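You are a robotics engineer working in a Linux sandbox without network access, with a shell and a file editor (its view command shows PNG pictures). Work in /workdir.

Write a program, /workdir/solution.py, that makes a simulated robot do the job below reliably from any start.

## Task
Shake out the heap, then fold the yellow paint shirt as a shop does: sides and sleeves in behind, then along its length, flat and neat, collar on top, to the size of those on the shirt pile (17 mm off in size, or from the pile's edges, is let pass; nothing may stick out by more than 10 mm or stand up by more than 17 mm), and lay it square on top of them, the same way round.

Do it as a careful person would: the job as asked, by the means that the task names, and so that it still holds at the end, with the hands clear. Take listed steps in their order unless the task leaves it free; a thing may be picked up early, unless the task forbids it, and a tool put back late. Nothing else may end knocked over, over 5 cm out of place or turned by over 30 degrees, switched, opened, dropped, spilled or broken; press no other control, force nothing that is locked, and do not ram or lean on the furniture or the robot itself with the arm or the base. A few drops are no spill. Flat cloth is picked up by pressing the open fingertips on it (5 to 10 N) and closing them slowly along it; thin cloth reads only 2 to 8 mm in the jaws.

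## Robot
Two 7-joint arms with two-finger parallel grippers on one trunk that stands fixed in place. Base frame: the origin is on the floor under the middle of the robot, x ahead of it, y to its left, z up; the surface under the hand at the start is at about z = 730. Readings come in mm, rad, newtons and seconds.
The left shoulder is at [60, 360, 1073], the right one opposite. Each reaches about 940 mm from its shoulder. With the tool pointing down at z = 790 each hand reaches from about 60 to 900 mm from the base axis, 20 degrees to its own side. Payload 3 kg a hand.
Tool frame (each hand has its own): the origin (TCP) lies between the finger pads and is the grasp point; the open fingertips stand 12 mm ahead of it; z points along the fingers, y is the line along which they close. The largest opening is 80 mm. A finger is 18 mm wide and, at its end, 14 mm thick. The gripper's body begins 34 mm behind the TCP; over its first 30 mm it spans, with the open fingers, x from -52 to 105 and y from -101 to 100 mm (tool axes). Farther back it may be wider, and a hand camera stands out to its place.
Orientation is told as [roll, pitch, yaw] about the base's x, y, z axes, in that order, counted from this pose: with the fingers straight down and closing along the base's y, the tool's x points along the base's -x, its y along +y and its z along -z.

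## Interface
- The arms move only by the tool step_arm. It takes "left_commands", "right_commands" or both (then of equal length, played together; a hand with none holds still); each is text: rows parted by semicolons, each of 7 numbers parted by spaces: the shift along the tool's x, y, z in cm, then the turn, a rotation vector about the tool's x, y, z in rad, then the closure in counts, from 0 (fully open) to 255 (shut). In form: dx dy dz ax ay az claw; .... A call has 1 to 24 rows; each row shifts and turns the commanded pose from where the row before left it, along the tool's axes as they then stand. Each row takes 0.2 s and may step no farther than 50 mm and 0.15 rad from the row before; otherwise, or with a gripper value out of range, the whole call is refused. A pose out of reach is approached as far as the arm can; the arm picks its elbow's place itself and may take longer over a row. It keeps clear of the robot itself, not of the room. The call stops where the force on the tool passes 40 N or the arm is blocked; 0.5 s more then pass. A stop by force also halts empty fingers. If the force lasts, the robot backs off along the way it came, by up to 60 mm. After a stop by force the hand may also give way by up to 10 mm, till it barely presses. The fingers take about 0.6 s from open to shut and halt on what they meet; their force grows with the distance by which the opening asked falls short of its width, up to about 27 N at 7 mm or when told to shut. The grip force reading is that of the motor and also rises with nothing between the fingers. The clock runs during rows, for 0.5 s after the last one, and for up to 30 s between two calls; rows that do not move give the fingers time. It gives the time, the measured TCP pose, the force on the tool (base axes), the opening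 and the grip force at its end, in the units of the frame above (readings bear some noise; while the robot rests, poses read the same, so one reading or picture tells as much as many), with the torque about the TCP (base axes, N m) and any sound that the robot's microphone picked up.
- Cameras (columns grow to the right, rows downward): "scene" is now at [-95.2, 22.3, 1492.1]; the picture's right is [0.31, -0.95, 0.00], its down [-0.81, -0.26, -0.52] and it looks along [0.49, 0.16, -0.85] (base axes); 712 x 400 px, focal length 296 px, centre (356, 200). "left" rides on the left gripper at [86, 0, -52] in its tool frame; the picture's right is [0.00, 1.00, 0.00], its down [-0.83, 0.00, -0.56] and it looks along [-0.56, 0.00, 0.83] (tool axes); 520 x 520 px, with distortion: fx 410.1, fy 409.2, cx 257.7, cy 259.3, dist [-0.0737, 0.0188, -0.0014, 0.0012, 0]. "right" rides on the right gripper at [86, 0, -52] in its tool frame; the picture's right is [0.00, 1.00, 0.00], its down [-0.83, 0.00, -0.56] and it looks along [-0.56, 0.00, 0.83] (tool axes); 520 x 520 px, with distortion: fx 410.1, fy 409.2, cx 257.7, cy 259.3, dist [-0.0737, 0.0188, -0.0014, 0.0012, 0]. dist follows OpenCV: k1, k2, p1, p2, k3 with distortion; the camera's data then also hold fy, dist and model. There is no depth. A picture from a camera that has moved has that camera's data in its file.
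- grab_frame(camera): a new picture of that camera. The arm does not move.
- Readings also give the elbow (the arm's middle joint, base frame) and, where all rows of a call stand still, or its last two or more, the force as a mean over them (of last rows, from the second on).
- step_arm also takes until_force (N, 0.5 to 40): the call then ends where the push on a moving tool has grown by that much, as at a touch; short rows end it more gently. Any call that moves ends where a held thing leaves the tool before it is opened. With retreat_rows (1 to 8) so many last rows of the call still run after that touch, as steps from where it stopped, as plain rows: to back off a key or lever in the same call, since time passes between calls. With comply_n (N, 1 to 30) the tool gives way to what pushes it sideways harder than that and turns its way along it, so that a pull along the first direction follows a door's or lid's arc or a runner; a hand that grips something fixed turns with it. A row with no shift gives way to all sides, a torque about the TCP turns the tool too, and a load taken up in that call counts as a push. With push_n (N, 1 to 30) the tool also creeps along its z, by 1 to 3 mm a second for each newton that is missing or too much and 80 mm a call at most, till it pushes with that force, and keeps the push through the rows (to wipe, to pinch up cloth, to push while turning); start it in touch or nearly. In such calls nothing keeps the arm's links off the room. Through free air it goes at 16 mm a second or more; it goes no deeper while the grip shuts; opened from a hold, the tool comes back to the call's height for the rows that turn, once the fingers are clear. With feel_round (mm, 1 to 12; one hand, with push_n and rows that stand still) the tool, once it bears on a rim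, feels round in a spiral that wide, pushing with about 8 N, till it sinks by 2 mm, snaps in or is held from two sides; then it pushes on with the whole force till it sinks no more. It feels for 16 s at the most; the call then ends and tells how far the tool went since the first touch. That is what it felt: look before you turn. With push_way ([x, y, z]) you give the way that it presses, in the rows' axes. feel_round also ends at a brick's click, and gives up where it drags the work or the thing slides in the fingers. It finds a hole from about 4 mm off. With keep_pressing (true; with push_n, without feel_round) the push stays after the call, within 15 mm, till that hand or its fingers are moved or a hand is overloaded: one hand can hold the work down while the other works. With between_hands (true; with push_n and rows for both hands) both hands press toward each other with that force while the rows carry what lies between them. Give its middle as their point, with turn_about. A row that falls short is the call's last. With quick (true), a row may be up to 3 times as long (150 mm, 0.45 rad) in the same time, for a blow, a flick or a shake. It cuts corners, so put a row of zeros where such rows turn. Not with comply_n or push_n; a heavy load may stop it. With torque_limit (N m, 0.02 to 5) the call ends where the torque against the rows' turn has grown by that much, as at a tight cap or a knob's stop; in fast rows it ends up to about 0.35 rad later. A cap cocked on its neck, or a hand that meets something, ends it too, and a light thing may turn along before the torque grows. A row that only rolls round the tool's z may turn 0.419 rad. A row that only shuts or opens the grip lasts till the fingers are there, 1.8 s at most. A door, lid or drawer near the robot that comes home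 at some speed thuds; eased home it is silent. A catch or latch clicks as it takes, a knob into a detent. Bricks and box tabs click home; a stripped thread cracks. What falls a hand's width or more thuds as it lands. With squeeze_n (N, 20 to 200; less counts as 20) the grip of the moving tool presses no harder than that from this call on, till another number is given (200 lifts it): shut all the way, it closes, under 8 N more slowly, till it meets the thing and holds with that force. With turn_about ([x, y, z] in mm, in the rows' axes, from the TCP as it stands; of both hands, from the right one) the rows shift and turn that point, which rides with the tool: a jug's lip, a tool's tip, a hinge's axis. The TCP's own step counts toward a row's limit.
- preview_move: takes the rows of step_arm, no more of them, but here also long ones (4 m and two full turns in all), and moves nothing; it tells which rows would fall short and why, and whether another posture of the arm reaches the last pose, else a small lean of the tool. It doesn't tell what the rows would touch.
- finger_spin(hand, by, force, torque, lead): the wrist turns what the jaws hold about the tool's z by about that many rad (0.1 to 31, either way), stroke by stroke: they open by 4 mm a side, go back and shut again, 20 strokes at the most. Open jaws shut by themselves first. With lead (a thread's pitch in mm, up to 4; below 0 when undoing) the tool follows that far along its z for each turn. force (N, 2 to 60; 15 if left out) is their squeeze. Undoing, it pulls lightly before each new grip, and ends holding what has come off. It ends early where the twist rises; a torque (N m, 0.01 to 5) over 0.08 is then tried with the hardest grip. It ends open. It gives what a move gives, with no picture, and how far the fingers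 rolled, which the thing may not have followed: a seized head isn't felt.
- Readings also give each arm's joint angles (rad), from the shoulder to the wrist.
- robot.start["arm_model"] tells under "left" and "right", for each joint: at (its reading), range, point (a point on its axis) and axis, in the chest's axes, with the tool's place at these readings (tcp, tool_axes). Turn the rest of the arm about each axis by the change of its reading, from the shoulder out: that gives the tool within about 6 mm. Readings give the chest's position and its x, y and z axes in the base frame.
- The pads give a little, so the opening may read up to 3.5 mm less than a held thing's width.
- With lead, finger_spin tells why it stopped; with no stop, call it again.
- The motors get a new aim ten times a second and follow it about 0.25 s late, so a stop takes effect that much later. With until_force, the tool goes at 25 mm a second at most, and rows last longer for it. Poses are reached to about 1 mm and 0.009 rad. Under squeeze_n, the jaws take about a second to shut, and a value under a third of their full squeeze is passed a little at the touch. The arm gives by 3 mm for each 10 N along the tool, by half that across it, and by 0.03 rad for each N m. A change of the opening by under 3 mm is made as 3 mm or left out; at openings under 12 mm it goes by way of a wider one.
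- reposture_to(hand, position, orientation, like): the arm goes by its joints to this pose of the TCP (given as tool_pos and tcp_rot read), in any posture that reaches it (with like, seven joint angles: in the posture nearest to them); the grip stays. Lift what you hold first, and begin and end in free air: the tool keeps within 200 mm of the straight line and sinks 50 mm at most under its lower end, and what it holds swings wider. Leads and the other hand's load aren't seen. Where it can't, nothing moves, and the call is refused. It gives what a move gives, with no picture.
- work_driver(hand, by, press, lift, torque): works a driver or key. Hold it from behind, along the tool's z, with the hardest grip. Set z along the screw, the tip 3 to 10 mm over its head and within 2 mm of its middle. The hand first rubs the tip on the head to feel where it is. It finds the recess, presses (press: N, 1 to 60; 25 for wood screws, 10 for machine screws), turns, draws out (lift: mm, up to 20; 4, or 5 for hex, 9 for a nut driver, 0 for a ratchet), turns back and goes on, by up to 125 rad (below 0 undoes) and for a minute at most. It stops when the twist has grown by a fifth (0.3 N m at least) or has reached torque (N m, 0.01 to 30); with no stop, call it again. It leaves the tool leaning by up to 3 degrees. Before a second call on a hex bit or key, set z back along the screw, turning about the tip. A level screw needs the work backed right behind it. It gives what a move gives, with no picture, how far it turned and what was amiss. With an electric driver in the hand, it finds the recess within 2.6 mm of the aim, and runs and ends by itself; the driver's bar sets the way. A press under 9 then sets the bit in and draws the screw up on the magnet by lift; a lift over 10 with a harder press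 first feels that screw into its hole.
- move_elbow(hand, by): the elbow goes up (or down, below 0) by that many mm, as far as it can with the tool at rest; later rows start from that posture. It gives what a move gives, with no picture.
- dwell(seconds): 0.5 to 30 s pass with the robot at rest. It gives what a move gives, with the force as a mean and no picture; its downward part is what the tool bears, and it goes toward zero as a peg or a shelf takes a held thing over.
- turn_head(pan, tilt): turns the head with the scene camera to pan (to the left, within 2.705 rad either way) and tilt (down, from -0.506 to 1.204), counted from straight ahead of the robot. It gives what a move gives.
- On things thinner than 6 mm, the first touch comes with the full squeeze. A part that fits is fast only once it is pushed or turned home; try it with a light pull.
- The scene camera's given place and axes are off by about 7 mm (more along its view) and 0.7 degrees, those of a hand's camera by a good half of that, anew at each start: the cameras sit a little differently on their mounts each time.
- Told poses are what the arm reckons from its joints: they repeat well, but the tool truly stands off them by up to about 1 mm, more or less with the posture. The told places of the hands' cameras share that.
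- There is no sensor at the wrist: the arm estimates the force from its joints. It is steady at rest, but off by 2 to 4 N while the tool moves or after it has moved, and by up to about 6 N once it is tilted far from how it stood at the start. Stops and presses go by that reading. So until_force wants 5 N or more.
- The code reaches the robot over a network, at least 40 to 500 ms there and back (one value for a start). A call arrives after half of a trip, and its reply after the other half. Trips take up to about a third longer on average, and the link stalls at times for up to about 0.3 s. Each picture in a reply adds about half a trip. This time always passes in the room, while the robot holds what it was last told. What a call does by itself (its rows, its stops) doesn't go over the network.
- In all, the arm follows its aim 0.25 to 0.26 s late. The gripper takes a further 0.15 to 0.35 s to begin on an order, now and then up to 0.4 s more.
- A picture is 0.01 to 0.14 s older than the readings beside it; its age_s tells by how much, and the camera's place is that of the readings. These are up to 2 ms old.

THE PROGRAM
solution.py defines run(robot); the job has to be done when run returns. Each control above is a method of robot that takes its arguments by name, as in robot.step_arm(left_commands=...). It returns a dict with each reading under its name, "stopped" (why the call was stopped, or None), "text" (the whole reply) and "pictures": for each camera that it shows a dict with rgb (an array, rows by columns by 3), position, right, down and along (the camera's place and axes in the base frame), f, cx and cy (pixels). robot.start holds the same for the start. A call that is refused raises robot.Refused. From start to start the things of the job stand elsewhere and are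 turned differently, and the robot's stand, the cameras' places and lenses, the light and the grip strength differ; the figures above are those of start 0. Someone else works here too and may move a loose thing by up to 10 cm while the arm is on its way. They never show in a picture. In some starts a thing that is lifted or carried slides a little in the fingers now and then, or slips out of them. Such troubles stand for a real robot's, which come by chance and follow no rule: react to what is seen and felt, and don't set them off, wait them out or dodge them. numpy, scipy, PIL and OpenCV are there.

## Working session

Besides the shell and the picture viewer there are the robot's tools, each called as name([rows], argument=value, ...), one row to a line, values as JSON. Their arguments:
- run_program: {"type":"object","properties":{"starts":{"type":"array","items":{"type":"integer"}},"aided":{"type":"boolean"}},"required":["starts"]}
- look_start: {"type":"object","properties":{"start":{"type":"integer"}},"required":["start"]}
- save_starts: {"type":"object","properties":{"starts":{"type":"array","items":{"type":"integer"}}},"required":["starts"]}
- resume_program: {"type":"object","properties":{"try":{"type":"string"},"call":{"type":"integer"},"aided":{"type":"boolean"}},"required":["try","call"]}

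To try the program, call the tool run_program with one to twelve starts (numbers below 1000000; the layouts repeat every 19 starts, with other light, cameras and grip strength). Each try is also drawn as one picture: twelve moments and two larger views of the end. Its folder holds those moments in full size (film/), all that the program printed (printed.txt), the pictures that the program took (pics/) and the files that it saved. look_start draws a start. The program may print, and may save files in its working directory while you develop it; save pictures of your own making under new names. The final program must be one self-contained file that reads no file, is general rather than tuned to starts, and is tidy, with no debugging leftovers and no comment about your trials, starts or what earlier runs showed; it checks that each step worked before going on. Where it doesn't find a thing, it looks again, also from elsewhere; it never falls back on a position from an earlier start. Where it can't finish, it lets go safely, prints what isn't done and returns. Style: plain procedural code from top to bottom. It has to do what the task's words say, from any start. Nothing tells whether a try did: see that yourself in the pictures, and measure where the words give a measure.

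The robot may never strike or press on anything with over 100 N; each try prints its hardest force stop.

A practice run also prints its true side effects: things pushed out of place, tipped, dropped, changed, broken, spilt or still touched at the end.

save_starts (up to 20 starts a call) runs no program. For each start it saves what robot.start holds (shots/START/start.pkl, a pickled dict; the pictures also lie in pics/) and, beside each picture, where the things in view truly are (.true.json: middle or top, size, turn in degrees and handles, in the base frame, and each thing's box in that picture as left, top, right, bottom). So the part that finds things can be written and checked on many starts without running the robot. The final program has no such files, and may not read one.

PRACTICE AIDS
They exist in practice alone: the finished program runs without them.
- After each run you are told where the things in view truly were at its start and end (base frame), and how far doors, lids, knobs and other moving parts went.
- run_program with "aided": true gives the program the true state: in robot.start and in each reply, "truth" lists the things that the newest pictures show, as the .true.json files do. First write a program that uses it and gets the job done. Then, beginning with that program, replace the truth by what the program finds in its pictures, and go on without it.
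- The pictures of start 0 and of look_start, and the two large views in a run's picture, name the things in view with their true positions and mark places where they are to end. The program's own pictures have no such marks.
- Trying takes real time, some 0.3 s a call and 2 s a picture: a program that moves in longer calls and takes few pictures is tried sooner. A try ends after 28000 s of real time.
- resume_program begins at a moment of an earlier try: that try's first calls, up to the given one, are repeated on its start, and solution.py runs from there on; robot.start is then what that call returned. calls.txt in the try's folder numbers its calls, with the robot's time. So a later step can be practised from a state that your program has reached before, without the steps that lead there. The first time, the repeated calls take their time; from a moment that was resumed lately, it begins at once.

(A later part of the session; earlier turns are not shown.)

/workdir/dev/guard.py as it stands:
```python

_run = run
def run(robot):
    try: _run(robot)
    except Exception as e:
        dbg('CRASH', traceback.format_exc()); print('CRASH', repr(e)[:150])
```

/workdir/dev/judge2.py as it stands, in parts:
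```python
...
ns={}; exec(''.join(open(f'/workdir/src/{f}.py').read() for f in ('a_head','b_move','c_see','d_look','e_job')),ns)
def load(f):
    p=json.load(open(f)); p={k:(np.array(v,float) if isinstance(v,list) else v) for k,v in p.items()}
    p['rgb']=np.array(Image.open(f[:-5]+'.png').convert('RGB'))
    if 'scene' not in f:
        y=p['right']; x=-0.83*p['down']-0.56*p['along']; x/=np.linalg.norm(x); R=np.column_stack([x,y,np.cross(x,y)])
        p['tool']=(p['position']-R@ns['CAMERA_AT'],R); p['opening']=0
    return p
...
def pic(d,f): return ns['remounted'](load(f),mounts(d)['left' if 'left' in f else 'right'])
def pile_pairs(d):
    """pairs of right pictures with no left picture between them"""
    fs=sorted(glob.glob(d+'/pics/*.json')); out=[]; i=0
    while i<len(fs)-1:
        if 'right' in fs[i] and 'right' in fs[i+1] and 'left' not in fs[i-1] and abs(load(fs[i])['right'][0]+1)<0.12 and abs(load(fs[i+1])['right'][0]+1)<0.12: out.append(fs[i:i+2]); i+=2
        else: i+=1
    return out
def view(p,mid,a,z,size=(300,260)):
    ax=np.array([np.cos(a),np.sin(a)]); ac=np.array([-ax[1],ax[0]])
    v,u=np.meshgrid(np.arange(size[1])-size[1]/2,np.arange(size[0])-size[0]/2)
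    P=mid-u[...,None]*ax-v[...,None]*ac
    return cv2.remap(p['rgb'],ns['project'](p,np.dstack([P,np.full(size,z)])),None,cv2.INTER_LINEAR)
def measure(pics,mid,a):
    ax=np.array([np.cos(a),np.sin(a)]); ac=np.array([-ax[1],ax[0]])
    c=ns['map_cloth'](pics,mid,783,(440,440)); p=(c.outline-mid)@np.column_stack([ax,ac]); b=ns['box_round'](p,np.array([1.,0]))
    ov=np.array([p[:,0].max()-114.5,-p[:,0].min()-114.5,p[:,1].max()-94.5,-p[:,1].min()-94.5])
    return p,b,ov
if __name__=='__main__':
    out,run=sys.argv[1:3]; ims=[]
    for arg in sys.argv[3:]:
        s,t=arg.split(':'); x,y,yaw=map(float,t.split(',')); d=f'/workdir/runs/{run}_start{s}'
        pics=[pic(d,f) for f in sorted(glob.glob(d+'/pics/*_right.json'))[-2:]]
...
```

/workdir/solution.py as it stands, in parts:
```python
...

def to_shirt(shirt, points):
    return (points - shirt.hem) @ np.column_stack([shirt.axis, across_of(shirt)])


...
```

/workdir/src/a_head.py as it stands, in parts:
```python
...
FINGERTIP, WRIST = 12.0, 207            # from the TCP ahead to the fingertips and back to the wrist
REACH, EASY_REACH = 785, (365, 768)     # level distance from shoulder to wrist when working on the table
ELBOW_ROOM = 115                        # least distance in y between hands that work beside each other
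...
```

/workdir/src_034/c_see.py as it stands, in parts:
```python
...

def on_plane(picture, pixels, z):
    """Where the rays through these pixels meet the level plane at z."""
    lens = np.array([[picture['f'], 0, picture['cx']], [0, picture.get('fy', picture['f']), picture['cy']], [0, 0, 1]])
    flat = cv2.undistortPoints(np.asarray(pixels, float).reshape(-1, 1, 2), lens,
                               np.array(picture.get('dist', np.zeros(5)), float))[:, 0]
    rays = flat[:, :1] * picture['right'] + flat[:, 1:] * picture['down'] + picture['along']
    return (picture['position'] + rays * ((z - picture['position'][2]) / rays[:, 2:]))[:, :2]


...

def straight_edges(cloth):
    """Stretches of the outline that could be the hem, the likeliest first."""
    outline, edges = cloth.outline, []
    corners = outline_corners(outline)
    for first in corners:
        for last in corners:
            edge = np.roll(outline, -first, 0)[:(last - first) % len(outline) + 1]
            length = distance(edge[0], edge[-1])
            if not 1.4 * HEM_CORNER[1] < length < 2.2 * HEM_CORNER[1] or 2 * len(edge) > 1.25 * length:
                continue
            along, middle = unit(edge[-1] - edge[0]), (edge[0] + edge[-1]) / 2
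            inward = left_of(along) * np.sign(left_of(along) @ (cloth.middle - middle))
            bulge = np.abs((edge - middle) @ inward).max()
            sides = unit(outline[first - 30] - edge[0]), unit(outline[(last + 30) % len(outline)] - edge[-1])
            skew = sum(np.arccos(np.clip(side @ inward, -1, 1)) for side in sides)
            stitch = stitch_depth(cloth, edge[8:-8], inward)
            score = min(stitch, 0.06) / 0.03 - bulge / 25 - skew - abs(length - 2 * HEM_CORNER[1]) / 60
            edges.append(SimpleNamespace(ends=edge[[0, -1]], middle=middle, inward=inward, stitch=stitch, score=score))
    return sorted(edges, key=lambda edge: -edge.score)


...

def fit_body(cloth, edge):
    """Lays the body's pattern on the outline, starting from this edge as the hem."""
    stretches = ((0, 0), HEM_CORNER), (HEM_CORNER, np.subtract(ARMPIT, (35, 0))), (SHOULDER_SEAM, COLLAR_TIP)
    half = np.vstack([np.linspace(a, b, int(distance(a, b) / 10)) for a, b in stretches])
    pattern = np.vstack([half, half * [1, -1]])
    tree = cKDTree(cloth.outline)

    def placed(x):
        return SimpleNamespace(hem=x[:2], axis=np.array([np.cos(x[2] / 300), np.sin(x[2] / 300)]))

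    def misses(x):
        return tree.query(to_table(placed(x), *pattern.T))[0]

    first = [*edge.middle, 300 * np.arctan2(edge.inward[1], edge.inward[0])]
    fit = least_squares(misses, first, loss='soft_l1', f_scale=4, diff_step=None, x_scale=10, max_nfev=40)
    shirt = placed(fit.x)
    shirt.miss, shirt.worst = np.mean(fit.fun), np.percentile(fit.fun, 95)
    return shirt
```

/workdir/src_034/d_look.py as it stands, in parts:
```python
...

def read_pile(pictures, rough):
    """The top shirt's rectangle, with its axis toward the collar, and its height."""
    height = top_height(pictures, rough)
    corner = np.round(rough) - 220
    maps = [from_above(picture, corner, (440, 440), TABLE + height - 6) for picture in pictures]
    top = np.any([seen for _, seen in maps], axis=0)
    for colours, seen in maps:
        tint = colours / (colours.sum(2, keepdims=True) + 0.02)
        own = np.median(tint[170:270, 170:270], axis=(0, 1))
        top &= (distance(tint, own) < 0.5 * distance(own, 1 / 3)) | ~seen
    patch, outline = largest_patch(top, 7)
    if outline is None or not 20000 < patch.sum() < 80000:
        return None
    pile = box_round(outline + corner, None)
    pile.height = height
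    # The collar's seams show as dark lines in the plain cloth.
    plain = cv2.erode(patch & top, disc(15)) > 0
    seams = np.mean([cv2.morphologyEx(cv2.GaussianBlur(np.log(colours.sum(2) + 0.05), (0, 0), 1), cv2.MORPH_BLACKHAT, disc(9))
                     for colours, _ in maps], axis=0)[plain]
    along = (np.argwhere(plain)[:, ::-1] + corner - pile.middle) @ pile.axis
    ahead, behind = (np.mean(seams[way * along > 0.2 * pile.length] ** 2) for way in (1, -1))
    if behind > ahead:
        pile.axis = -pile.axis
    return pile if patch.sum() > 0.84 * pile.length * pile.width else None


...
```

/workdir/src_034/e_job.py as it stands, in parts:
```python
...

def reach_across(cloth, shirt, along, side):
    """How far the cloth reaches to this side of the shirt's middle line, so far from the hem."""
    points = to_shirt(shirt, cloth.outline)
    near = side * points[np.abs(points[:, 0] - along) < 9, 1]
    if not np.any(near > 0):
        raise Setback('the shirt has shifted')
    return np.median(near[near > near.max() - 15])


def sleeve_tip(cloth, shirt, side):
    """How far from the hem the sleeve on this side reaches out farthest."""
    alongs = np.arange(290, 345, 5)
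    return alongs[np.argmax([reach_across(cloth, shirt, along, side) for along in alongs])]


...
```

View /tmp/j35.png

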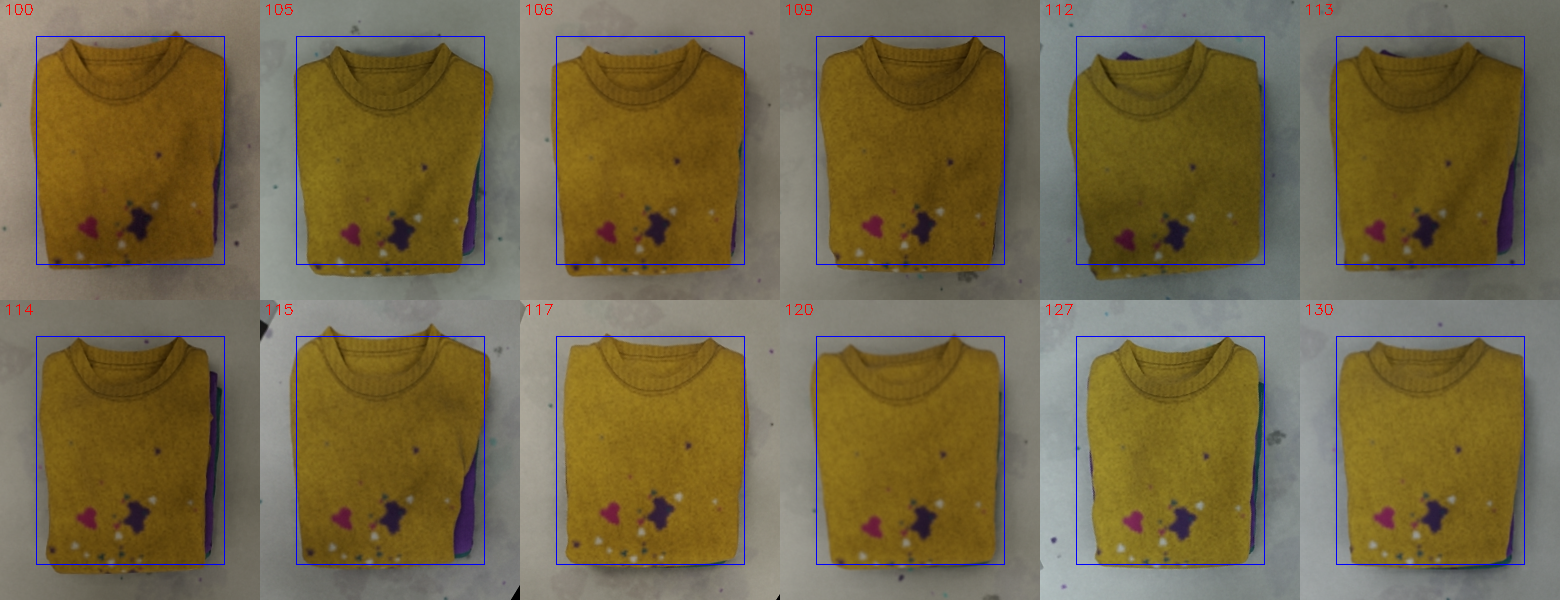

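```bash
cd /workdir; cat > dev/stages.py <<'EOF'
"""usage: stages.py out run starts... : clean-build runs; sizes at every stage"""
import sys
exec(open('/workdir/dev/judge2.py').read().split("if __name__")[0])
def looks(d):
    fs=sorted(glob.glob(d+'/pics/*.json')); out=[]
    for a,b in zip(fs,fs[1:]):
        if 'left' in a and 'right' in b and all(load(f)['position'][2]>1150 for f in (a,b)): out.append([a,b])
    return out[1:]
def stage(d):
    R=SimpleNamespace(looks=[],piles=[])
    for fs in looks(d):
        P=[pic(d,f) for f in fs]; R.looks.append((fs,P))
    for fs in pile_pairs(d): R.piles.append((fs,[pic(d,f) for f in fs]))
    return R
def centre(P,z=770): return np.mean([ns['on_plane'](p,[[258,259]],z)[0] for p in P],0)-[0,45]
if __name__=='__main__':
    out,run=sys.argv[1:3]; rows=[]
    for s in sys.argv[3:]:
        d=f'/workdir/runs/{run}_start{s}'; R=stage(d); txt=f'{s}:'; row=[]
        p0=ns['read_pile'](R.piles[0][1],centre(R.piles[0][1])); txt+=f' pile {p0.length:.0f}x{p0.width:.0f}'
        L=[ns['map_cloth'](P,(560,-40),730+h) for (fs,P),h in zip(R.looks[-5:],(3,6,6,9,9))]
        sh=ns['fit_body'](L[0],ns['straight_edges'](L[0])[0]); rc=ns['reach_across']
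        txt+=' flat '+str([round(rc(L[0],sh,ns['sleeve_tip'](L[0],sh,k),k)) for k in (1,-1)])
        txt+=' one '+str([round(rc(L[1],sh,a,1)) for a in (24,320)])
        txt+=' two '+str([(round(rc(L[2],sh,a,1)),round(rc(L[2],sh,a,-1))) for a in (24,215,320)])
        for c in L[2:4]: b=ns['box_round'](c.outline,sh.axis); txt+=f' | {b.length:.0f}x{b.width:.0f}'
        last=None
        for fs,P in R.piles[1:]:
            c=ns['map_cloth'](P,centre(P),783,(440,440))
            if c is None or ns['distance'](c.middle,centre(P))>110: last=ns['read_pile'](P,centre(P)); continue
            if last is None: last=p0
            q=(c.outline-last.middle)@np.column_stack([last.axis,ns['left_of'](last.axis)]); b=ns['box_round'](c.outline,last.axis)
            if ns['distance'](b.middle,last.middle)<30: txt+=f'\n      {b.length:.0f}x{b.width:.0f} ov'+str(np.round([q[:,0].max()-114.5,-q[:,0].min()-114.5,q[:,1].max()-94.5,-q[:,1].min()-94.5]).astype(int))
            else: txt+=f' moved {b.length:.0f}x{b.width:.0f}'
        print(txt.replace('\n     ',' /').replace(' | ','\n    | ',1))
        a=np.arctan2(sh.axis[1],sh.axis[0])
        for (fs,P),c in zip(R.looks[-5:-1],L): im=view(P[0],c.middle,a,735,(480,520 if c is L[0] else 400 if c is L[1] else 260)); row.append(cv2.resize(im,None,fx=.55,fy=.55,interpolation=cv2.INTER_AREA))
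        cv2.putText(row[0],s,(3,14),0,0.5,(255,0,0),1); rows.append(np.hstack(row))
    while len(rows)%2: rows.append(rows[0]*0)
    Image.fromarray(np.vstack([np.hstack(rows[i:i+2]) for i in range(0,len(rows),2)])).save(out)
EOF
python dev/stages.py /tmp/s35.png 035 100 105 106 109 112 113 114 115 117 120 127 130
```

```text
100: pile 221x181 flat [234, 248] one [84, 97] two [(77, 68), (84, 80), (85, 82)]
    | 440x182 | 212x191 / 224x196 ov[-3  5  9 -3] / 229x198 ov[ 2  4  9 -2] / 227x197 ov[ 2  4  7 -2] / 228x196 ov[ 2  4  6 -2] moved 228x195
105: pile 220x179 flat [236, 247] one [86, 90] two [(73, 70), (76, 79), (77, 86)]
    | 440x172 | 220x175 / 223x197 ov[-12   8   1   6] / 229x197 ov[-5  7  3  4] / 229x196 ov[-5  7  4  4] / 229x197 ov[-4  7  4  4] moved 229x197
106: pile 221x181 flat [238, 244] one [86, 97] two [(78, 70), (88, 81), (90, 89)]
    | 448x181 | 217x188 / 228x196 ov[-5  8  3  3] / 233x196 ov[-1  8  5  1] / 233x195 ov[-1  8  5  1] / 231x196 ov[-1  7  6  0] moved 232x196
109: pile 218x179 flat [240, 249] one [79, 94] two [(73, 69), (81, 82), (86, 85)]
    | 441x175 | 217x179 / 233x187 ov[ 2  3 -4  1] / 236x189 ov[ 4  4 -1  1] / 236x189 ov[ 4  4 -1  1] / 236x189 ov[ 4  5 -1  1] moved 236x188
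112: pile 220x180 flat [243, 249] one [81, 92] two [(77, 70), (86, 90), (85, 96)]
    | 442x181 | 216x186 / 227x191 ov[-6 10  7 -8] / 230x192 ov[-3 11 10 -8] / 229x190 ov[-4 11  7 -7] / 229x190 ov[-4 11  7 -7] moved 230x190
113: pile 218x179 flat [247, 248] one [83, 90] two [(71, 66), (76, 76), (79, 84)]
    | 438x178 | 212x185 / 222x193 ov[-7  4  9 -6] / 222x193 ov[-6  4  9 -5] / 223x193 ov[-5  4  7 -4] / 223x192 ov[-5  4  7 -5] moved 223x192
114: pile 220x179 flat [234, 244] one [83, 89] two [(76, 69), (77, 83), (73, 84)]
    | 440x161 | 222x163 / 234x170 ov[ -1   8  -7 -12] / 236x171 ov[  0   9  -5 -13] / 236x171 ov[  1   9  -5 -13] / 235x172 ov[  0   8  -4 -13] moved 235x171
115: pile 222x180 flat [235, 250] one [84, 94] two [(78, 62), (83, 68), (84, 87)]
    | 436x184 | 220x189 / 240x203 ov[9 3 8 5] / 242x204 ov[11  3 10  5] / 242x197 ov[11  3  4  4] / 242x197 ov[11  3  5  3] moved 242x199
117: pile 221x179 flat [239, 245] one [83, 96] two [(74, 70), (79, 86), (82, 90)]
    | 437x176 | 218x177 / 230x182 ov[ 2 -1 -8  1] / 233x185 ov[ 5  0 -7  3] / 232x185 ov[ 4 -1 -6  2] / 233x185 ov[ 5 -1 -6  3] moved 233x184
120: pile 219x179 flat [239, 241] one [83, 93] two [(75, 70), (80, 83), (79, 87)]
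    | 438x170 | 217x177 / 227x188 ov[-2  4  6 -7] / 228x189 ov[ 1  4  6 -6] / 227x188 ov[ 1  3  5 -6] / 228x188 ov[ 1  4  4 -6] moved 228x186
127: pile 218x179 flat [248, 247] one [80, 94] two [(72, 62), (81, 76), (81, 81)]
    | 436x162 | 216x168 / 225x171 ov[ -3   2  -7 -12] / 227x171 ov[  0   1  -4 -14] / 227x170 ov[ -2   1  -4 -14] / 228x170 ov[  0   1  -5 -14] moved 227x169
130: pile 220x179 flat [238, 240] one [77, 90] two [(69, 71), (78, 83), (83, 87)]
    | 436x170 | 214x173 / 225x183 ov[-3 -1 -7  1] / 228x184 ov[ 1  0 -4 -1] / 229x185 ov[ 3  0 -4 -1] / 228x185 ov[ 1  0 -3 -1] moved 226x185
```

View /tmp/s35.png

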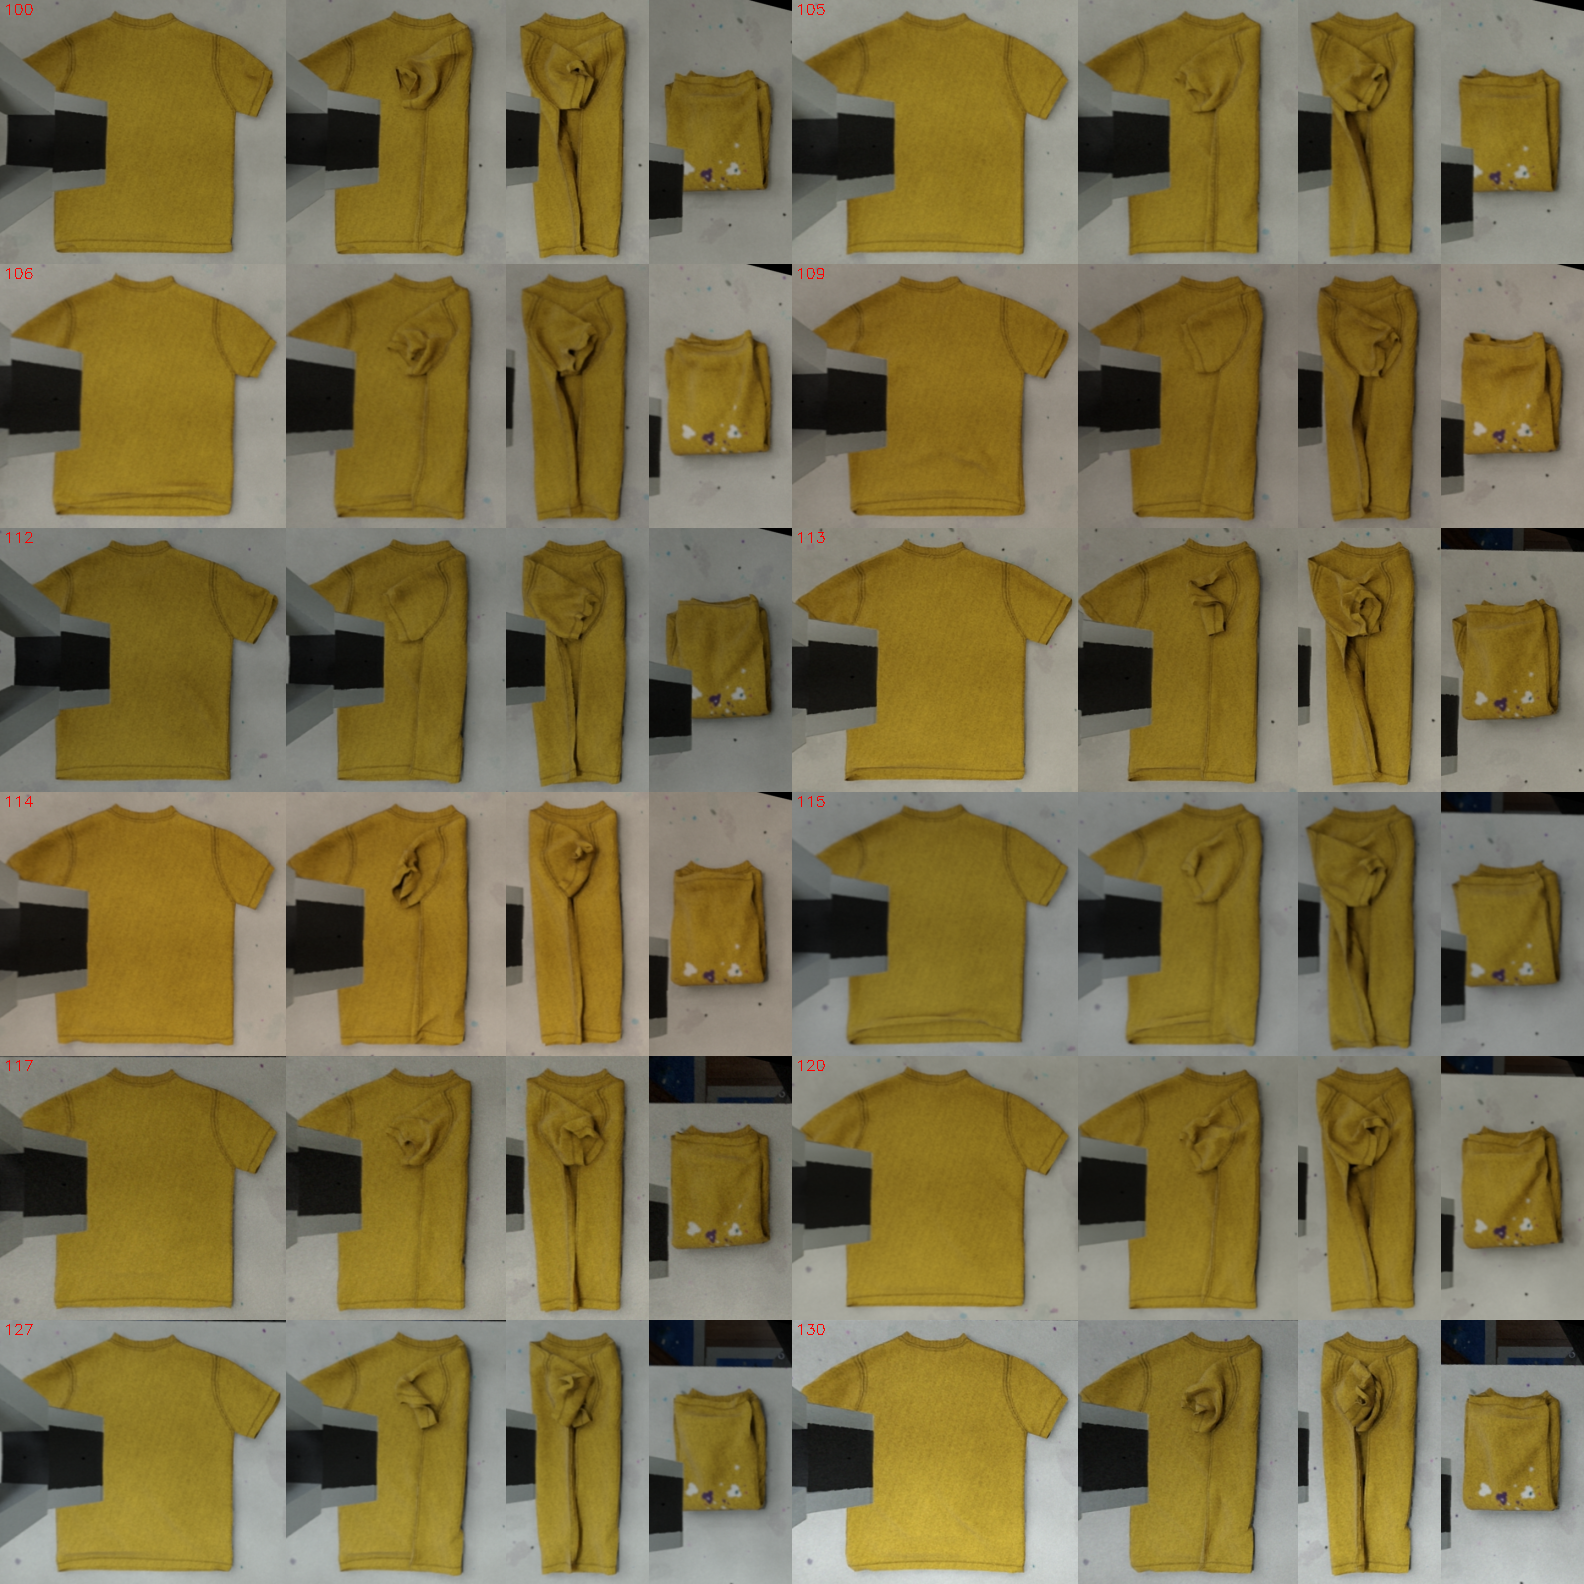

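```bash
cd /workdir; nproc; for r in 030 032 034 035; do d=$(ls -d runs/${r}_start* | head -1); grep -hE "^(NARROW|SIDE_OVERRUN|SIDE_SLACK|CORNER_STATION|SHORT|HEM_SLACK|END_LEAN|STRETCH)" $d/solution.py | cut -d'#' -f1 | tr -s ' ' | tr '\n' ';'; echo; done
cat > dev/pool.py <<'EOF'
"""usage: pool.py runs... : per-start measures, cached in pool.pkl"""
import sys,os
os.environ['OMP_NUM_THREADS']='1'
exec(open('/workdir/dev/stages.py').read().split("if __name__=='__main__':\n    out,run=sys.argv[1:3]; rows")[0])
from multiprocessing import Pool
def one(d):
    if os.path.exists(d+'/pool.pkl'): return pickle.load(open(d+'/pool.pkl','rb'))
    try:
        cv2.setNumThreads(1)
        R=stage(d); r={'d':d.split('/')[-1]}
        p0=ns['read_pile'](R.piles[0][1],centre(R.piles[0][1])); r['pile']=(p0.length,p0.width)
        L=[ns['map_cloth'](P,(560,-40),730+h) for (fs,P),h in zip(R.looks,[3]*len(R.looks))]
        k=max(i for i,c in enumerate(L) if c and c.area>125000 and ns['box_round'](c.outline,np.array([-1.,0])).width>440)
        L=[ns['map_cloth'](P,(560,-40),730+h) for (fs,P),h in zip(R.looks[k:k+4],(3,6,6,9))]; r['files']=[fs for fs,P in R.looks[k:k+4]]
        sh=ns['fit_body'](L[0],ns['straight_edges'](L[0])[0]); rc=ns['reach_across']; r['hem']=sh.hem; r['axis']=sh.axis
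        r['out']=[ns['to_shirt'](sh,c.outline) for c in L]
        r['tip1']=ns['sleeve_tip'](L[0],sh,1); r['reach1']=rc(L[0],sh,r['tip1'],1)
        r['tip2']=ns['sleeve_tip'](L[1],sh,-1); r['reach2']=rc(L[1],sh,r['tip2'],-1)
        r['box']=[(b.length,b.width) for b in (ns['box_round'](c.outline,sh.axis) for c in L)]
        last=None; r['on']=[]; r['onout']=[]
        for fs,P in R.piles[1:]:
            c=ns['map_cloth'](P,centre(P),783,(440,440))
            if c is None or ns['distance'](c.middle,centre(P))>110: last=ns['read_pile'](P,centre(P)); continue
            last=last or p0
            q=(c.outline-last.middle)@np.column_stack([last.axis,ns['left_of'](last.axis)]); b=ns['box_round'](c.outline,last.axis)
            r['final']=(b.length,b.width)
            if ns['distance'](b.middle,last.middle)<30: r['on'].append([q[:,0].max()-114.5,-q[:,0].min()-114.5,q[:,1].max()-94.5,-q[:,1].min()-94.5]); r['onout'].append(q); r['berth']=(last.middle,last.axis,last.length,last.width,last.height)
    except Exception as e: print(d,repr(e)); return None
    pickle.dump(r,open(d+'/pool.pkl','wb')); return r
def pool(runs):
    ds=[d for run in runs for d in sorted(glob.glob(f'/workdir/runs/{run}_start*'))]
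    with Pool(6) as p: return [r for r in p.map(one,ds) if r]
def edge(q,a,side):
    n=side*q[np.abs(q[:,0]-a)<6,1]; return n.max() if len(n) else np.nan
if __name__=='__main__':
    Rs=pool(sys.argv[1:]); A=(24,120,215,270,320,360,390)
    for r in sorted(Rs,key=lambda r:r['final'][1]):
        o=r['out']; print(r['d'][:3],r['d'][9:].rjust(3),f"hem {r['hem'][0]:.0f},{r['hem'][1]:4.0f} t1 {r['tip1']} {r['reach1']:.0f} t2 {r['tip2']} {r['reach2']:.0f} L1",*[f'{edge(o[1],a,1):.0f}' for a in (24,320,390)],'L2',*[f'{edge(o[2],a,1):.0f}' for a in (24,320,390)],'R2',*[f'{edge(o[2],a,-1):.0f}' for a in (24,215,320,390,405)],f"| {r['box'][2][1]:.0f} {r['box'][3][1]:.0f} {r['final'][1]:.0f} len {r['box'][3][0]:.0f} {r['final'][0]:.0f}",np.round(r['on'][-1]).astype(int))
EOF
time python dev/pool.py 030 032 034 035
```

```text
2
SIDE_SLACK, HEM_SLACK, DUCK, CORNER_STATION, TAPER, NARROW = 9, 26, 0.32, 24, 35, 3;
NARROW, TAPER = 3, 35 ;CORNER_STATION, SIDE_OPENING, SIDE_BITE = 24, 34, np.array([22, 26]);SIDE_OVERRUN, SIDE_LEAN, SIDE_HEIGHTS = np.array([10, -14]), (0.17, 0.45), (20, 36) ;SIDE_SLACK, DUCK = 9, 0.32;SHORT, HEM_LOSS = 2, 18 ;HEM_SLACK, HEM_LEAN, HEM_HEIGHT = 26, 0.55, 50;END_LEAN, END_CLEAR, END_REST, END_SLIT, END_SWEEP = 0.5, 16, 18, 28, 55 ;STRETCH, OVER, DRIFT = 12, 15, (-1.0, 3.0) ;
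NARROW, TAPER = 3, 35 ;CORNER_STATION, SIDE_OPENING, SIDE_BITE = 24, 34, np.array([22, 26]);SIDE_OVERRUN, SIDE_LEAN, SIDE_HEIGHTS = np.array([10, -14]), (0.17, 0.45), (20, 36) ;SIDE_SLACK, DUCK = 9, 0.32;SHORT, HEM_LOSS = 2, 18 ;HEM_SLACK, HEM_LEAN, HEM_HEIGHT = 26, 0.55, 50;END_LEAN, END_CLEAR, END_REST, END_SLIT, END_SWEEP = 0.5, 16, 21.5, 28, 55 ;STRETCH, OVER, DRIFT, SKEW = 12, 15, 4.5, 0.025 ;
NARROW, TAPER = 3, 35 ;CORNER_STATION, SIDE_OPENING, SIDE_BITE = 24, 34, np.array([22, 26]);SIDE_OVERRUN, SIDE_LEAN, SIDE_HEIGHTS = np.array([10, -14]), (0.17, 0.45), (20, 36) ;SIDE_SLACK, DUCK = 9, 0.32;SHORT, HEM_LOSS = 2, 18 ;HEM_SLACK, HEM_LEAN, HEM_HEIGHT = 26, 0.55, 50;END_LEAN, END_CLEAR, END_REST, END_SLIT, END_SWEEP = 0.5, 16, 21.5, 28, 55 ;STRETCH, OVER, DRIFT, SKEW = 12, 15, 3.0, 0.025 ;Traceback (most recent call last):
  File "/workdir/dev/pool.py", line 37, in <module>
    for r in sorted(Rs,key=lambda r:r['final'][1]):
             ~~~~~~^^^^^^^^^^^^^^^^^^^^^^^^^^^^^^^
  File "/workdir/dev/pool.py", line 37, in <lambda>
    for r in sorted(Rs,key=lambda r:r['final'][1]):
                                    ~^^^^^^^^^
KeyError: 'final'

real	4m0.293s
user	7m11.613s
sys	0m20.190s
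```

```bash
cd /workdir; sed -i "s/with Pool(6) as p: return \[r for r in p.map(one,ds) if r\]/with Pool(2) as p: return [r for r in p.map(one,ds) if r and r['on']]/" dev/pool.py; python dev/pool.py 030 032 034 035
```

```text
035 127 hem 757, -47 t1 315 248 t2 320 233 L1 80 94 92 L2 72 81 76 R2 62 76 81 80 79 | 162 168 169 len 216 227 [  0   1  -5 -14]
035 114 hem 759, -46 t1 315 234 t2 315 235 L1 84 89 88 L2 76 73 70 R2 70 83 84 86 86 | 161 163 171 len 222 235 [  0   8  -4 -13]
034 122 hem 757, -46 t1 300 247 t2 300 235 L1 82 88 85 L2 71 75 70 R2 70 84 86 89 68 | 162 168 174 len 216 227 [ -2   0  -6 -10]
034 148 hem 763, -46 t1 315 241 t2 315 238 L1 82 99 94 L2 76 83 77 R2 70 84 86 78 73 | 170 173 178 len 220 242 [10  3 -1 -9]
032  95 hem 757, -46 t1 290 213 t2 315 237 L1 83 97 106 L2 78 81 88 R2 63 81 85 86 86 | 174 177 180 len 212 225 [-9  6 -2 -8]
034 104 hem 757, -47 t1 315 243 t2 320 238 L1 86 98 102 L2 80 83 82 R2 68 81 83 82 82 | 166 171 181 len 218 232 [  6   2   3 -10]
032 102 hem 759, -45 t1 310 238 t2 310 235 L1 82 95 95 L2 74 87 84 R2 74 81 86 80 74 | 177 181 183 len 212 229 [-7  7  2 -7]
034 101 hem 754, -50 t1 320 245 t2 305 232 L1 83 96 91 L2 74 86 81 R2 64 78 86 80 77 | 175 178 184 len 213 235 [  6   5  10 -18]
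035 117 hem 756, -48 t1 315 239 t2 310 238 L1 83 96 96 L2 74 82 81 R2 71 87 91 93 92 | 176 177 184 len 218 233 [ 5 -1 -6  3]
034 108 hem 758, -45 t1 310 241 t2 320 237 L1 84 96 94 L2 76 83 81 R2 70 86 92 93 93 | 176 179 184 len 213 224 [-7  6  1 -5]
030  76 hem 757, -47 t1 290 213 t2 320 232 L1 82 96 106 L2 71 85 94 R2 67 80 82 83 82 | 177 178 184 len 217 232 [ 2  2 -1 -3]
035 130 hem 757, -47 t1 310 238 t2 315 227 L1 78 90 92 L2 69 83 83 R2 71 83 87 85 85 | 170 173 185 len 214 226 [ 1  0 -3 -1]
032  94 hem 757, -46 t1 320 248 t2 315 233 L1 77 88 88 L2 68 77 76 R2 75 90 92 90 89 | 169 175 185 len 218 228 [-6  5 -4 -2]
030  84 hem 755, -48 t1 320 246 t2 325 232 L1 84 92 87 L2 76 76 69 R2 66 83 90 94 94 | 168 174 186 len 216 225 [-5  1 -3 -2]
035 120 hem 758, -47 t1 305 239 t2 315 235 L1 84 93 88 L2 75 79 72 R2 71 83 87 93 92 | 170 177 186 len 217 228 [ 1  4  4 -6]
030  91 hem 762, -46 t1 315 250 t2 335 227 L1 73 95 93 L2 73 83 79 R2 84 88 87 79 78 | 173 175 186 len 226 233 [ 0  5 -1 -3]
034 111 hem 758, -47 t1 315 246 t2 320 233 L1 81 92 95 L2 74 82 85 R2 73 90 91 95 94 | 180 181 186 len 216 227 [ 0  3  5 -7]
032 103 hem 757, -45 t1 325 248 t2 315 235 L1 89 94 88 L2 78 84 77 R2 61 67 86 91 88 | 175 182 187 len 218 238 [ 3  7  4 -6]
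035 109 hem 757, -48 t1 325 240 t2 310 240 L1 79 95 93 L2 73 87 81 R2 69 82 85 87 86 | 175 179 188 len 217 236 [ 4  5 -1  1]
030  79 hem 756, -47 t1 310 241 t2 310 234 L1 83 94 97 L2 73 83 87 R2 67 85 93 97 93 | 183 184 188 len 219 228 [  3  -1 -10   8]
034 107 hem 759, -45 t1 315 247 t2 315 232 L1 83 97 91 L2 75 89 82 R2 74 84 87 86 83 | 177 182 189 len 220 234 [ 8 -1 -1  1]
032  98 hem 756, -48 t1 320 251 t2 315 233 L1 82 92 97 L2 77 79 81 R2 67 86 91 96 95 | 177 180 190 len 213 230 [ 4 -2 -2  3]
035 112 hem 757, -48 t1 325 243 t2 320 233 L1 82 92 89 L2 77 85 80 R2 71 90 96 97 95 | 181 186 190 len 216 230 [-4 11  7 -7]
032  89 hem 756, -47 t1 315 248 t2 320 235 L1 82 95 86 L2 72 81 71 R2 72 86 94 97 96 | 175 180 190 len 214 225 [-4  2  1  2]
030  92 hem 760, -46 t1 315 248 t2 315 232 L1 80 93 96 L2 73 79 80 R2 71 91 90 93 92 | 174 178 190 len 217 227 [-2  1 -1  4]
030  81 hem 757, -47 t1 320 244 t2 310 233 L1 84 98 100 L2 75 85 86 R2 70 82 86 88 88 | 174 177 190 len 218 230 [-2  6  5 -3]
032  90 hem 757, -47 t1 320 248 t2 320 233 L1 84 97 90 L2 76 89 79 R2 64 87 89 95 94 | 183 186 191 len 214 227 [ 2  0  5 -2]
034  96 hem 757, -28 t1 320 247 t2 315 237 L1 79 96 94 L2 68 82 77 R2 79 91 98 103 99 | 184 186 192 len 212 229 [-2  6  8 -5]
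032  86 hem 758, -47 t1 300 237 t2 305 228 L1 78 93 92 L2 73 84 84 R2 72 91 95 95 91 | 179 184 192 len 216 228 [-2  0  1  3]
035 113 hem 757, -47 t1 320 247 t2 320 234 L1 84 90 86 L2 72 79 74 R2 66 76 86 98 96 | 178 185 192 len 212 223 [-5  4  7 -5]
032 110 hem 764, -48 t1 315 243 t2 310 227 L1 91 103 96 L2 87 95 86 R2 62 84 87 78 73 | 184 187 192 len 227 244 [20  0 -1  5]
030  82 hem 756, -47 t1 320 248 t2 315 231 L1 81 92 95 L2 73 82 83 R2 75 93 94 97 97 | 180 181 193 len 219 227 [ 8 -7 -3  6]
030  78 hem 759, -46 t1 320 236 t2 305 235 L1 82 94 92 L2 76 83 79 R2 74 86 91 91 91 | 175 178 194 len 218 234 [ 7 -1  3  2]
030  77 hem 757, -28 t1 325 245 t2 310 235 L1 81 93 90 L2 77 85 82 R2 72 89 95 91 89 | 183 186 195 len 219 235 [10 -2  6 -1]
034  99 hem 756, -47 t1 320 247 t2 310 237 L1 79 93 97 L2 71 75 76 R2 72 92 98 98 98 | 175 180 195 len 215 230 [ 8 -6  8 -2]
035 100 hem 757, -45 t1 310 234 t2 320 237 L1 85 98 98 L2 78 86 87 R2 68 81 83 93 92 | 182 191 195 len 212 228 [ 2  4  6 -2]
035 106 hem 757, -23 t1 310 238 t2 320 235 L1 87 98 96 L2 78 90 87 R2 70 81 90 93 93 | 181 188 196 len 217 232 [-1  7  6  0]
032  93 hem 756, -47 t1 325 247 t2 305 226 L1 82 94 96 L2 71 85 87 R2 70 86 89 89 84 | 178 182 197 len 217 232 [ 5 -1  4  3]
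030  80 hem 758, -46 t1 330 245 t2 315 238 L1 79 91 92 L2 71 77 74 R2 72 90 97 99 98 | 175 178 197 len 211 232 [1 2 6 2]
032  87 hem 756, -24 t1 320 246 t2 315 236 L1 83 88 92 L2 72 79 78 R2 71 89 98 102 100 | 181 182 197 len 213 231 [ 2  0  8 -1]
035 105 hem 756, -48 t1 310 236 t2 310 238 L1 86 90 90 L2 73 77 78 R2 70 79 87 94 93 | 172 175 197 len 220 229 [-4  7  4  4]
034 129 hem 765, -46 t1 320 247 t2 325 233 L1 86 100 100 L2 81 86 85 R2 67 83 91 94 93 | 181 187 198 len 215 232 [3 0 5 4]
032  88 hem 757, -47 t1 320 244 t2 310 235 L1 82 93 89 L2 78 82 75 R2 69 90 94 100 99 | 179 182 199 len 214 235 [5 2 3 5]
035 115 hem 758, -26 t1 315 235 t2 315 236 L1 85 94 94 L2 78 84 83 R2 62 68 89 99 93 | 184 189 199 len 220 242 [11  3  5  3]
034  97 hem 756, -47 t1 325 245 t2 310 230 L1 84 94 93 L2 78 83 80 R2 66 88 93 95 94 | 179 180 201 len 222 236 [7 1 7 3]
034 121 hem 758, -44 t1 320 244 t2 310 233 L1 86 96 96 L2 89 87 86 R2 63 75 79 89 87 | 175 181 201 len 219 237 [2 7 5 5]
030  85 hem 757, -45 t1 325 241 t2 315 236 L1 80 96 99 L2 77 87 88 R2 74 90 97 98 94 | 187 190 204 len 216 238 [10 -2 11  5]
```

```bash
cd /workdir; cp solution.py solution_035.py; cat dev/mk.sh; python - <<'EOF'
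import pickle
for s in (127,114):
    r=pickle.load(open(f'runs/035_start{s}/pool.pkl','rb')); print(s,r['files'],r['pile'],r['hem'],r['axis']); print(pickle.load(open(f'runs/035_start{s}/mount.pkl','rb')))
EOF
grep -n grab runs/035_start127/calls.txt | cut -d: -f2 | tr '\n' ';' ; echo; ls runs/035_start127/pics | grep json | tr '\n' ' '; cat dev/logtail.py | head -70
```

```text
#!/bin/bash
# usage: mk.sh files...  : development build
cd /workdir; cat src/[a-e]_*.py "$@" dev/guard.py > solution.py; python -m py_compile solution.py
127 [['/workdir/runs/035_start127/pics/092_left.json', '/workdir/runs/035_start127/pics/093_right.json'], ['/workdir/runs/035_start127/pics/109_left.json', '/workdir/runs/035_start127/pics/110_right.json'], ['/workdir/runs/035_start127/pics/125_left.json', '/workdir/runs/035_start127/pics/126_right.json'], ['/workdir/runs/035_start127/pics/141_left.json', '/workdir/runs/035_start127/pics/142_right.json']] (218.40283203125, 178.98695373535156) [756.63278975 -46.84388037] [-0.99991412 -0.01310513]
{'left': array([ 1.2787169 ,  1.49380388, -1.12727286,  3.82970708, -3.91405916,
        0.47143197]), 'right': array([ 1.37175   , -1.84945411, -1.70472443,  0.43958853, -0.94362317,
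        0.20251632])}
114 [['/workdir/runs/035_start114/pics/113_left.json', '/workdir/runs/035_start114/pics/114_right.json'], ['/workdir/runs/035_start114/pics/129_left.json', '/workdir/runs/035_start114/pics/130_right.json'], ['/workdir/runs/035_start114/pics/146_left.json', '/workdir/runs/035_start114/pics/147_right.json'], ['/workdir/runs/035_start114/pics/162_left.json', '/workdir/runs/035_start114/pics/163_right.json']] (219.7931365966797, 178.8783721923828) [758.80832926 -46.19336296] [-0.9998218  -0.01887796]
{'left': array([-2.48265319,  2.37018383,  7.48012855,  0.19195368, -2.12876433,
       -1.66661006]), 'right': array([ 5.65491093,  1.18562074,  5.97701169, -0.40096015,  0.61987005,
        0.17539036])}
2 1.6 s grab_frame;3 1.8 s grab_frame;5 5.0 s grab_frame;6 5.2 s grab_frame;8 7.9 s grab_frame;9 8.1 s grab_frame;13 16.5 s grab_frame;14 16.7 s grab_frame;16 18.5 s grab_frame;18 21.3 s grab_frame;20 23.7 s grab_frame;23 28.1 s grab_frame;24 28.3 s grab_frame;26 31.0 s grab_frame;27 31.2 s grab_frame;42 67.4 s grab_frame;43 67.5 s grab_frame;45 70.3 s grab_frame;46 70.5 s grab_frame;59 97.9 s grab_frame;60 98.1 s grab_frame;67 115.8 s grab_frame;68 116.0 s grab_frame;75 133.3 s grab_frame;76 133.5 s grab_frame;78 139.7 s grab_frame;79 139.9 s grab_frame;89 159.1 s grab_frame;90 159.3 s grab_frame;92 164.5 s grab_frame;93 164.7 s grab_frame;103 183.0 s grab_frame;104 183.2 s grab_frame;106 186.7 s grab_frame;107 186.9 s grab_frame;117 208.3 s grab_frame;118 208.5 s grab_frame;121 212.2 s grab_frame;123 213.8 s grab_frame;135 239.8 s grab_frame;137 241.3 s grab_frame;140 246.1 s grab_frame;141 246.3 s grab_frame;143 248.9 s grab_frame;144 249.1 s grab_frame;157 276.5 s grab_frame;159 278.2 s grab_frame;180 318.9 s grab_frame;182 320.5 s grab_frame;185 323.1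 s grab_frame;187 324.7 s grab_frame;190 327.9 s grab_frame;192 329.7 s grab_frame;206 360.6 s grab_frame;208 362.2 s grab_frame;
000_left.json 000_right.json 000_scene.json 002_left.json 003_right.json 005_left.json 006_right.json 009_left.json 010_right.json 015_left.json 016_right.json 019_scene.json 021_right.json 024_right.json 027_left.json 028_right.json 031_left.json 032_right.json 051_left.json 052_right.json 055_left.json 056_right.json 072_left.json 073_right.json 082_left.json 083_right.json 092_left.json 093_right.json 096_left.json 097_right.json 109_left.json 110_right.json 112_right.json 113_left.json 125_left.json 126_right.json 129_left.json 130_right.json 141_left.json 142_right.json 146_right.json 148_right.json 162_right.json 164_right.json 167_left.json 168_right.json 170_left.json 171_right.json 186_right.json 188_right.json 212_right.json 214_right.json 217_right.json 219_right.json 222_right.json 224_right.json 240_right.json 242_right.json 

# ================================================================ development only
import time, pickle, traceback
T0 = time.time(); COUNT = [0, 0]
np.set_printoptions(precision=1, suppress=True, linewidth=220)
IDS = {608839: 0, 407568: 1, 534032: 2, 601611: 3, 640289: 4, 409057: 5, 490482: 6, 527770: 7, 612360: 8, 589675: 9, 581996: 10, 478564: 11, 581303: 12, 508332: 13, 583512: 14, 549209: 15, 620863: 16, 516627: 17, 650941: 18}
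def layout(robot):
    key = robot.start['left_tool_pos'][0]+robot.start['right_tool_pos'][0]*1000
    return IDS[min(IDS, key=lambda k: abs(k-key))]
def dbg(*a):
    with open('log.txt', 'a') as f: print(*a, file=f)
def brief(o):
    if isinstance(o, SimpleNamespace): return {k: (np.round(np.asarray(v, float), 3 if k in ('axis', 'stitch', 'inward') else 1).tolist()) for k, v in vars(o).items() if np.isscalar(v) or (isinstance(v, np.ndarray) and v.size < 5)}
    if isinstance(o, (tuple, list)): return [brief(v) for v in o]
    return o
_call = call
def call(control, **a):
    r = _call(control, **a); COUNT[0] += 1; R = now.reading
    who = [f.name for f in traceback.extract_stack()[-9:-1] if f.name not in ('move', 'play', 'wrapped', 'run', 'call', '<module>', '<listcomp>')]
    dbg(f"[{COUNT[0]}] t={R['time_s']} real={time.time()-T0:.0f} {control} {a.get('camera', '')} {'>'.join(who[-3:])}")
    if control != 'grab_frame':
        for h in HANDS:
            if control != 'step_arm' or h+'_commands' in a:
                dbg('    ', h[0], R[h+'_tool_pos'], 'aim', now.aim[h][0], 'F', R[h+'_force'], 'w', R[h+'_width'], 'q', np.round(R[h+'_joint angles'], 1), 'ey', R[h+'_elbow'][1])
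    for l in r['text'].split('\n'):
        if not l.startswith(('taken', 'stops so', 'left_', 'right_', 'chest', 'head', 'time_s', 'left joints', 'right joints')) and 'so far: 0 N' not in l: dbg('     !', l[:300])
    for th in r.get('truth', []):
        if 'yellow' in th['name']: dbg('     T', *[f'{k}={np.array(v).astype(int).tolist() if k != "lies_open" else v}' for k, v in th.items() if k in ('top_z', 'own_corners', 'lies_open', 'neck')])
    return r
def keep(name, pics, *rest):
    COUNT[1] += 1
    pickle.dump((pics, now.reading.get('truth'), *rest), open(f'{COUNT[1]:02d}_{name}.pkl', 'wb')); dbg('KEEP', COUNT[1], name)
def traced(name):
    f = globals()[name]
    def wrapped(*a, **k):
        r = f(*a, **k)
        if name == 'map_cloth': keep('look', a[0], a[1], a[2])
        if name == 'pile_pictures': keep('pile', r, a[0]); dbg('TRUTH', now.reading.get('truth')); return r
        dbg('RES', name, brief(r[:2]) if name == 'straight_edges' else brief(r)); return r
    globals()[name] = wrapped
for _n in ('map_cloth', 'pile_pictures', 'straight_edges', 'fit_body', 'box_round', 'read_pile', 'spot_pile', 'reach_across'): traced(_n)
```

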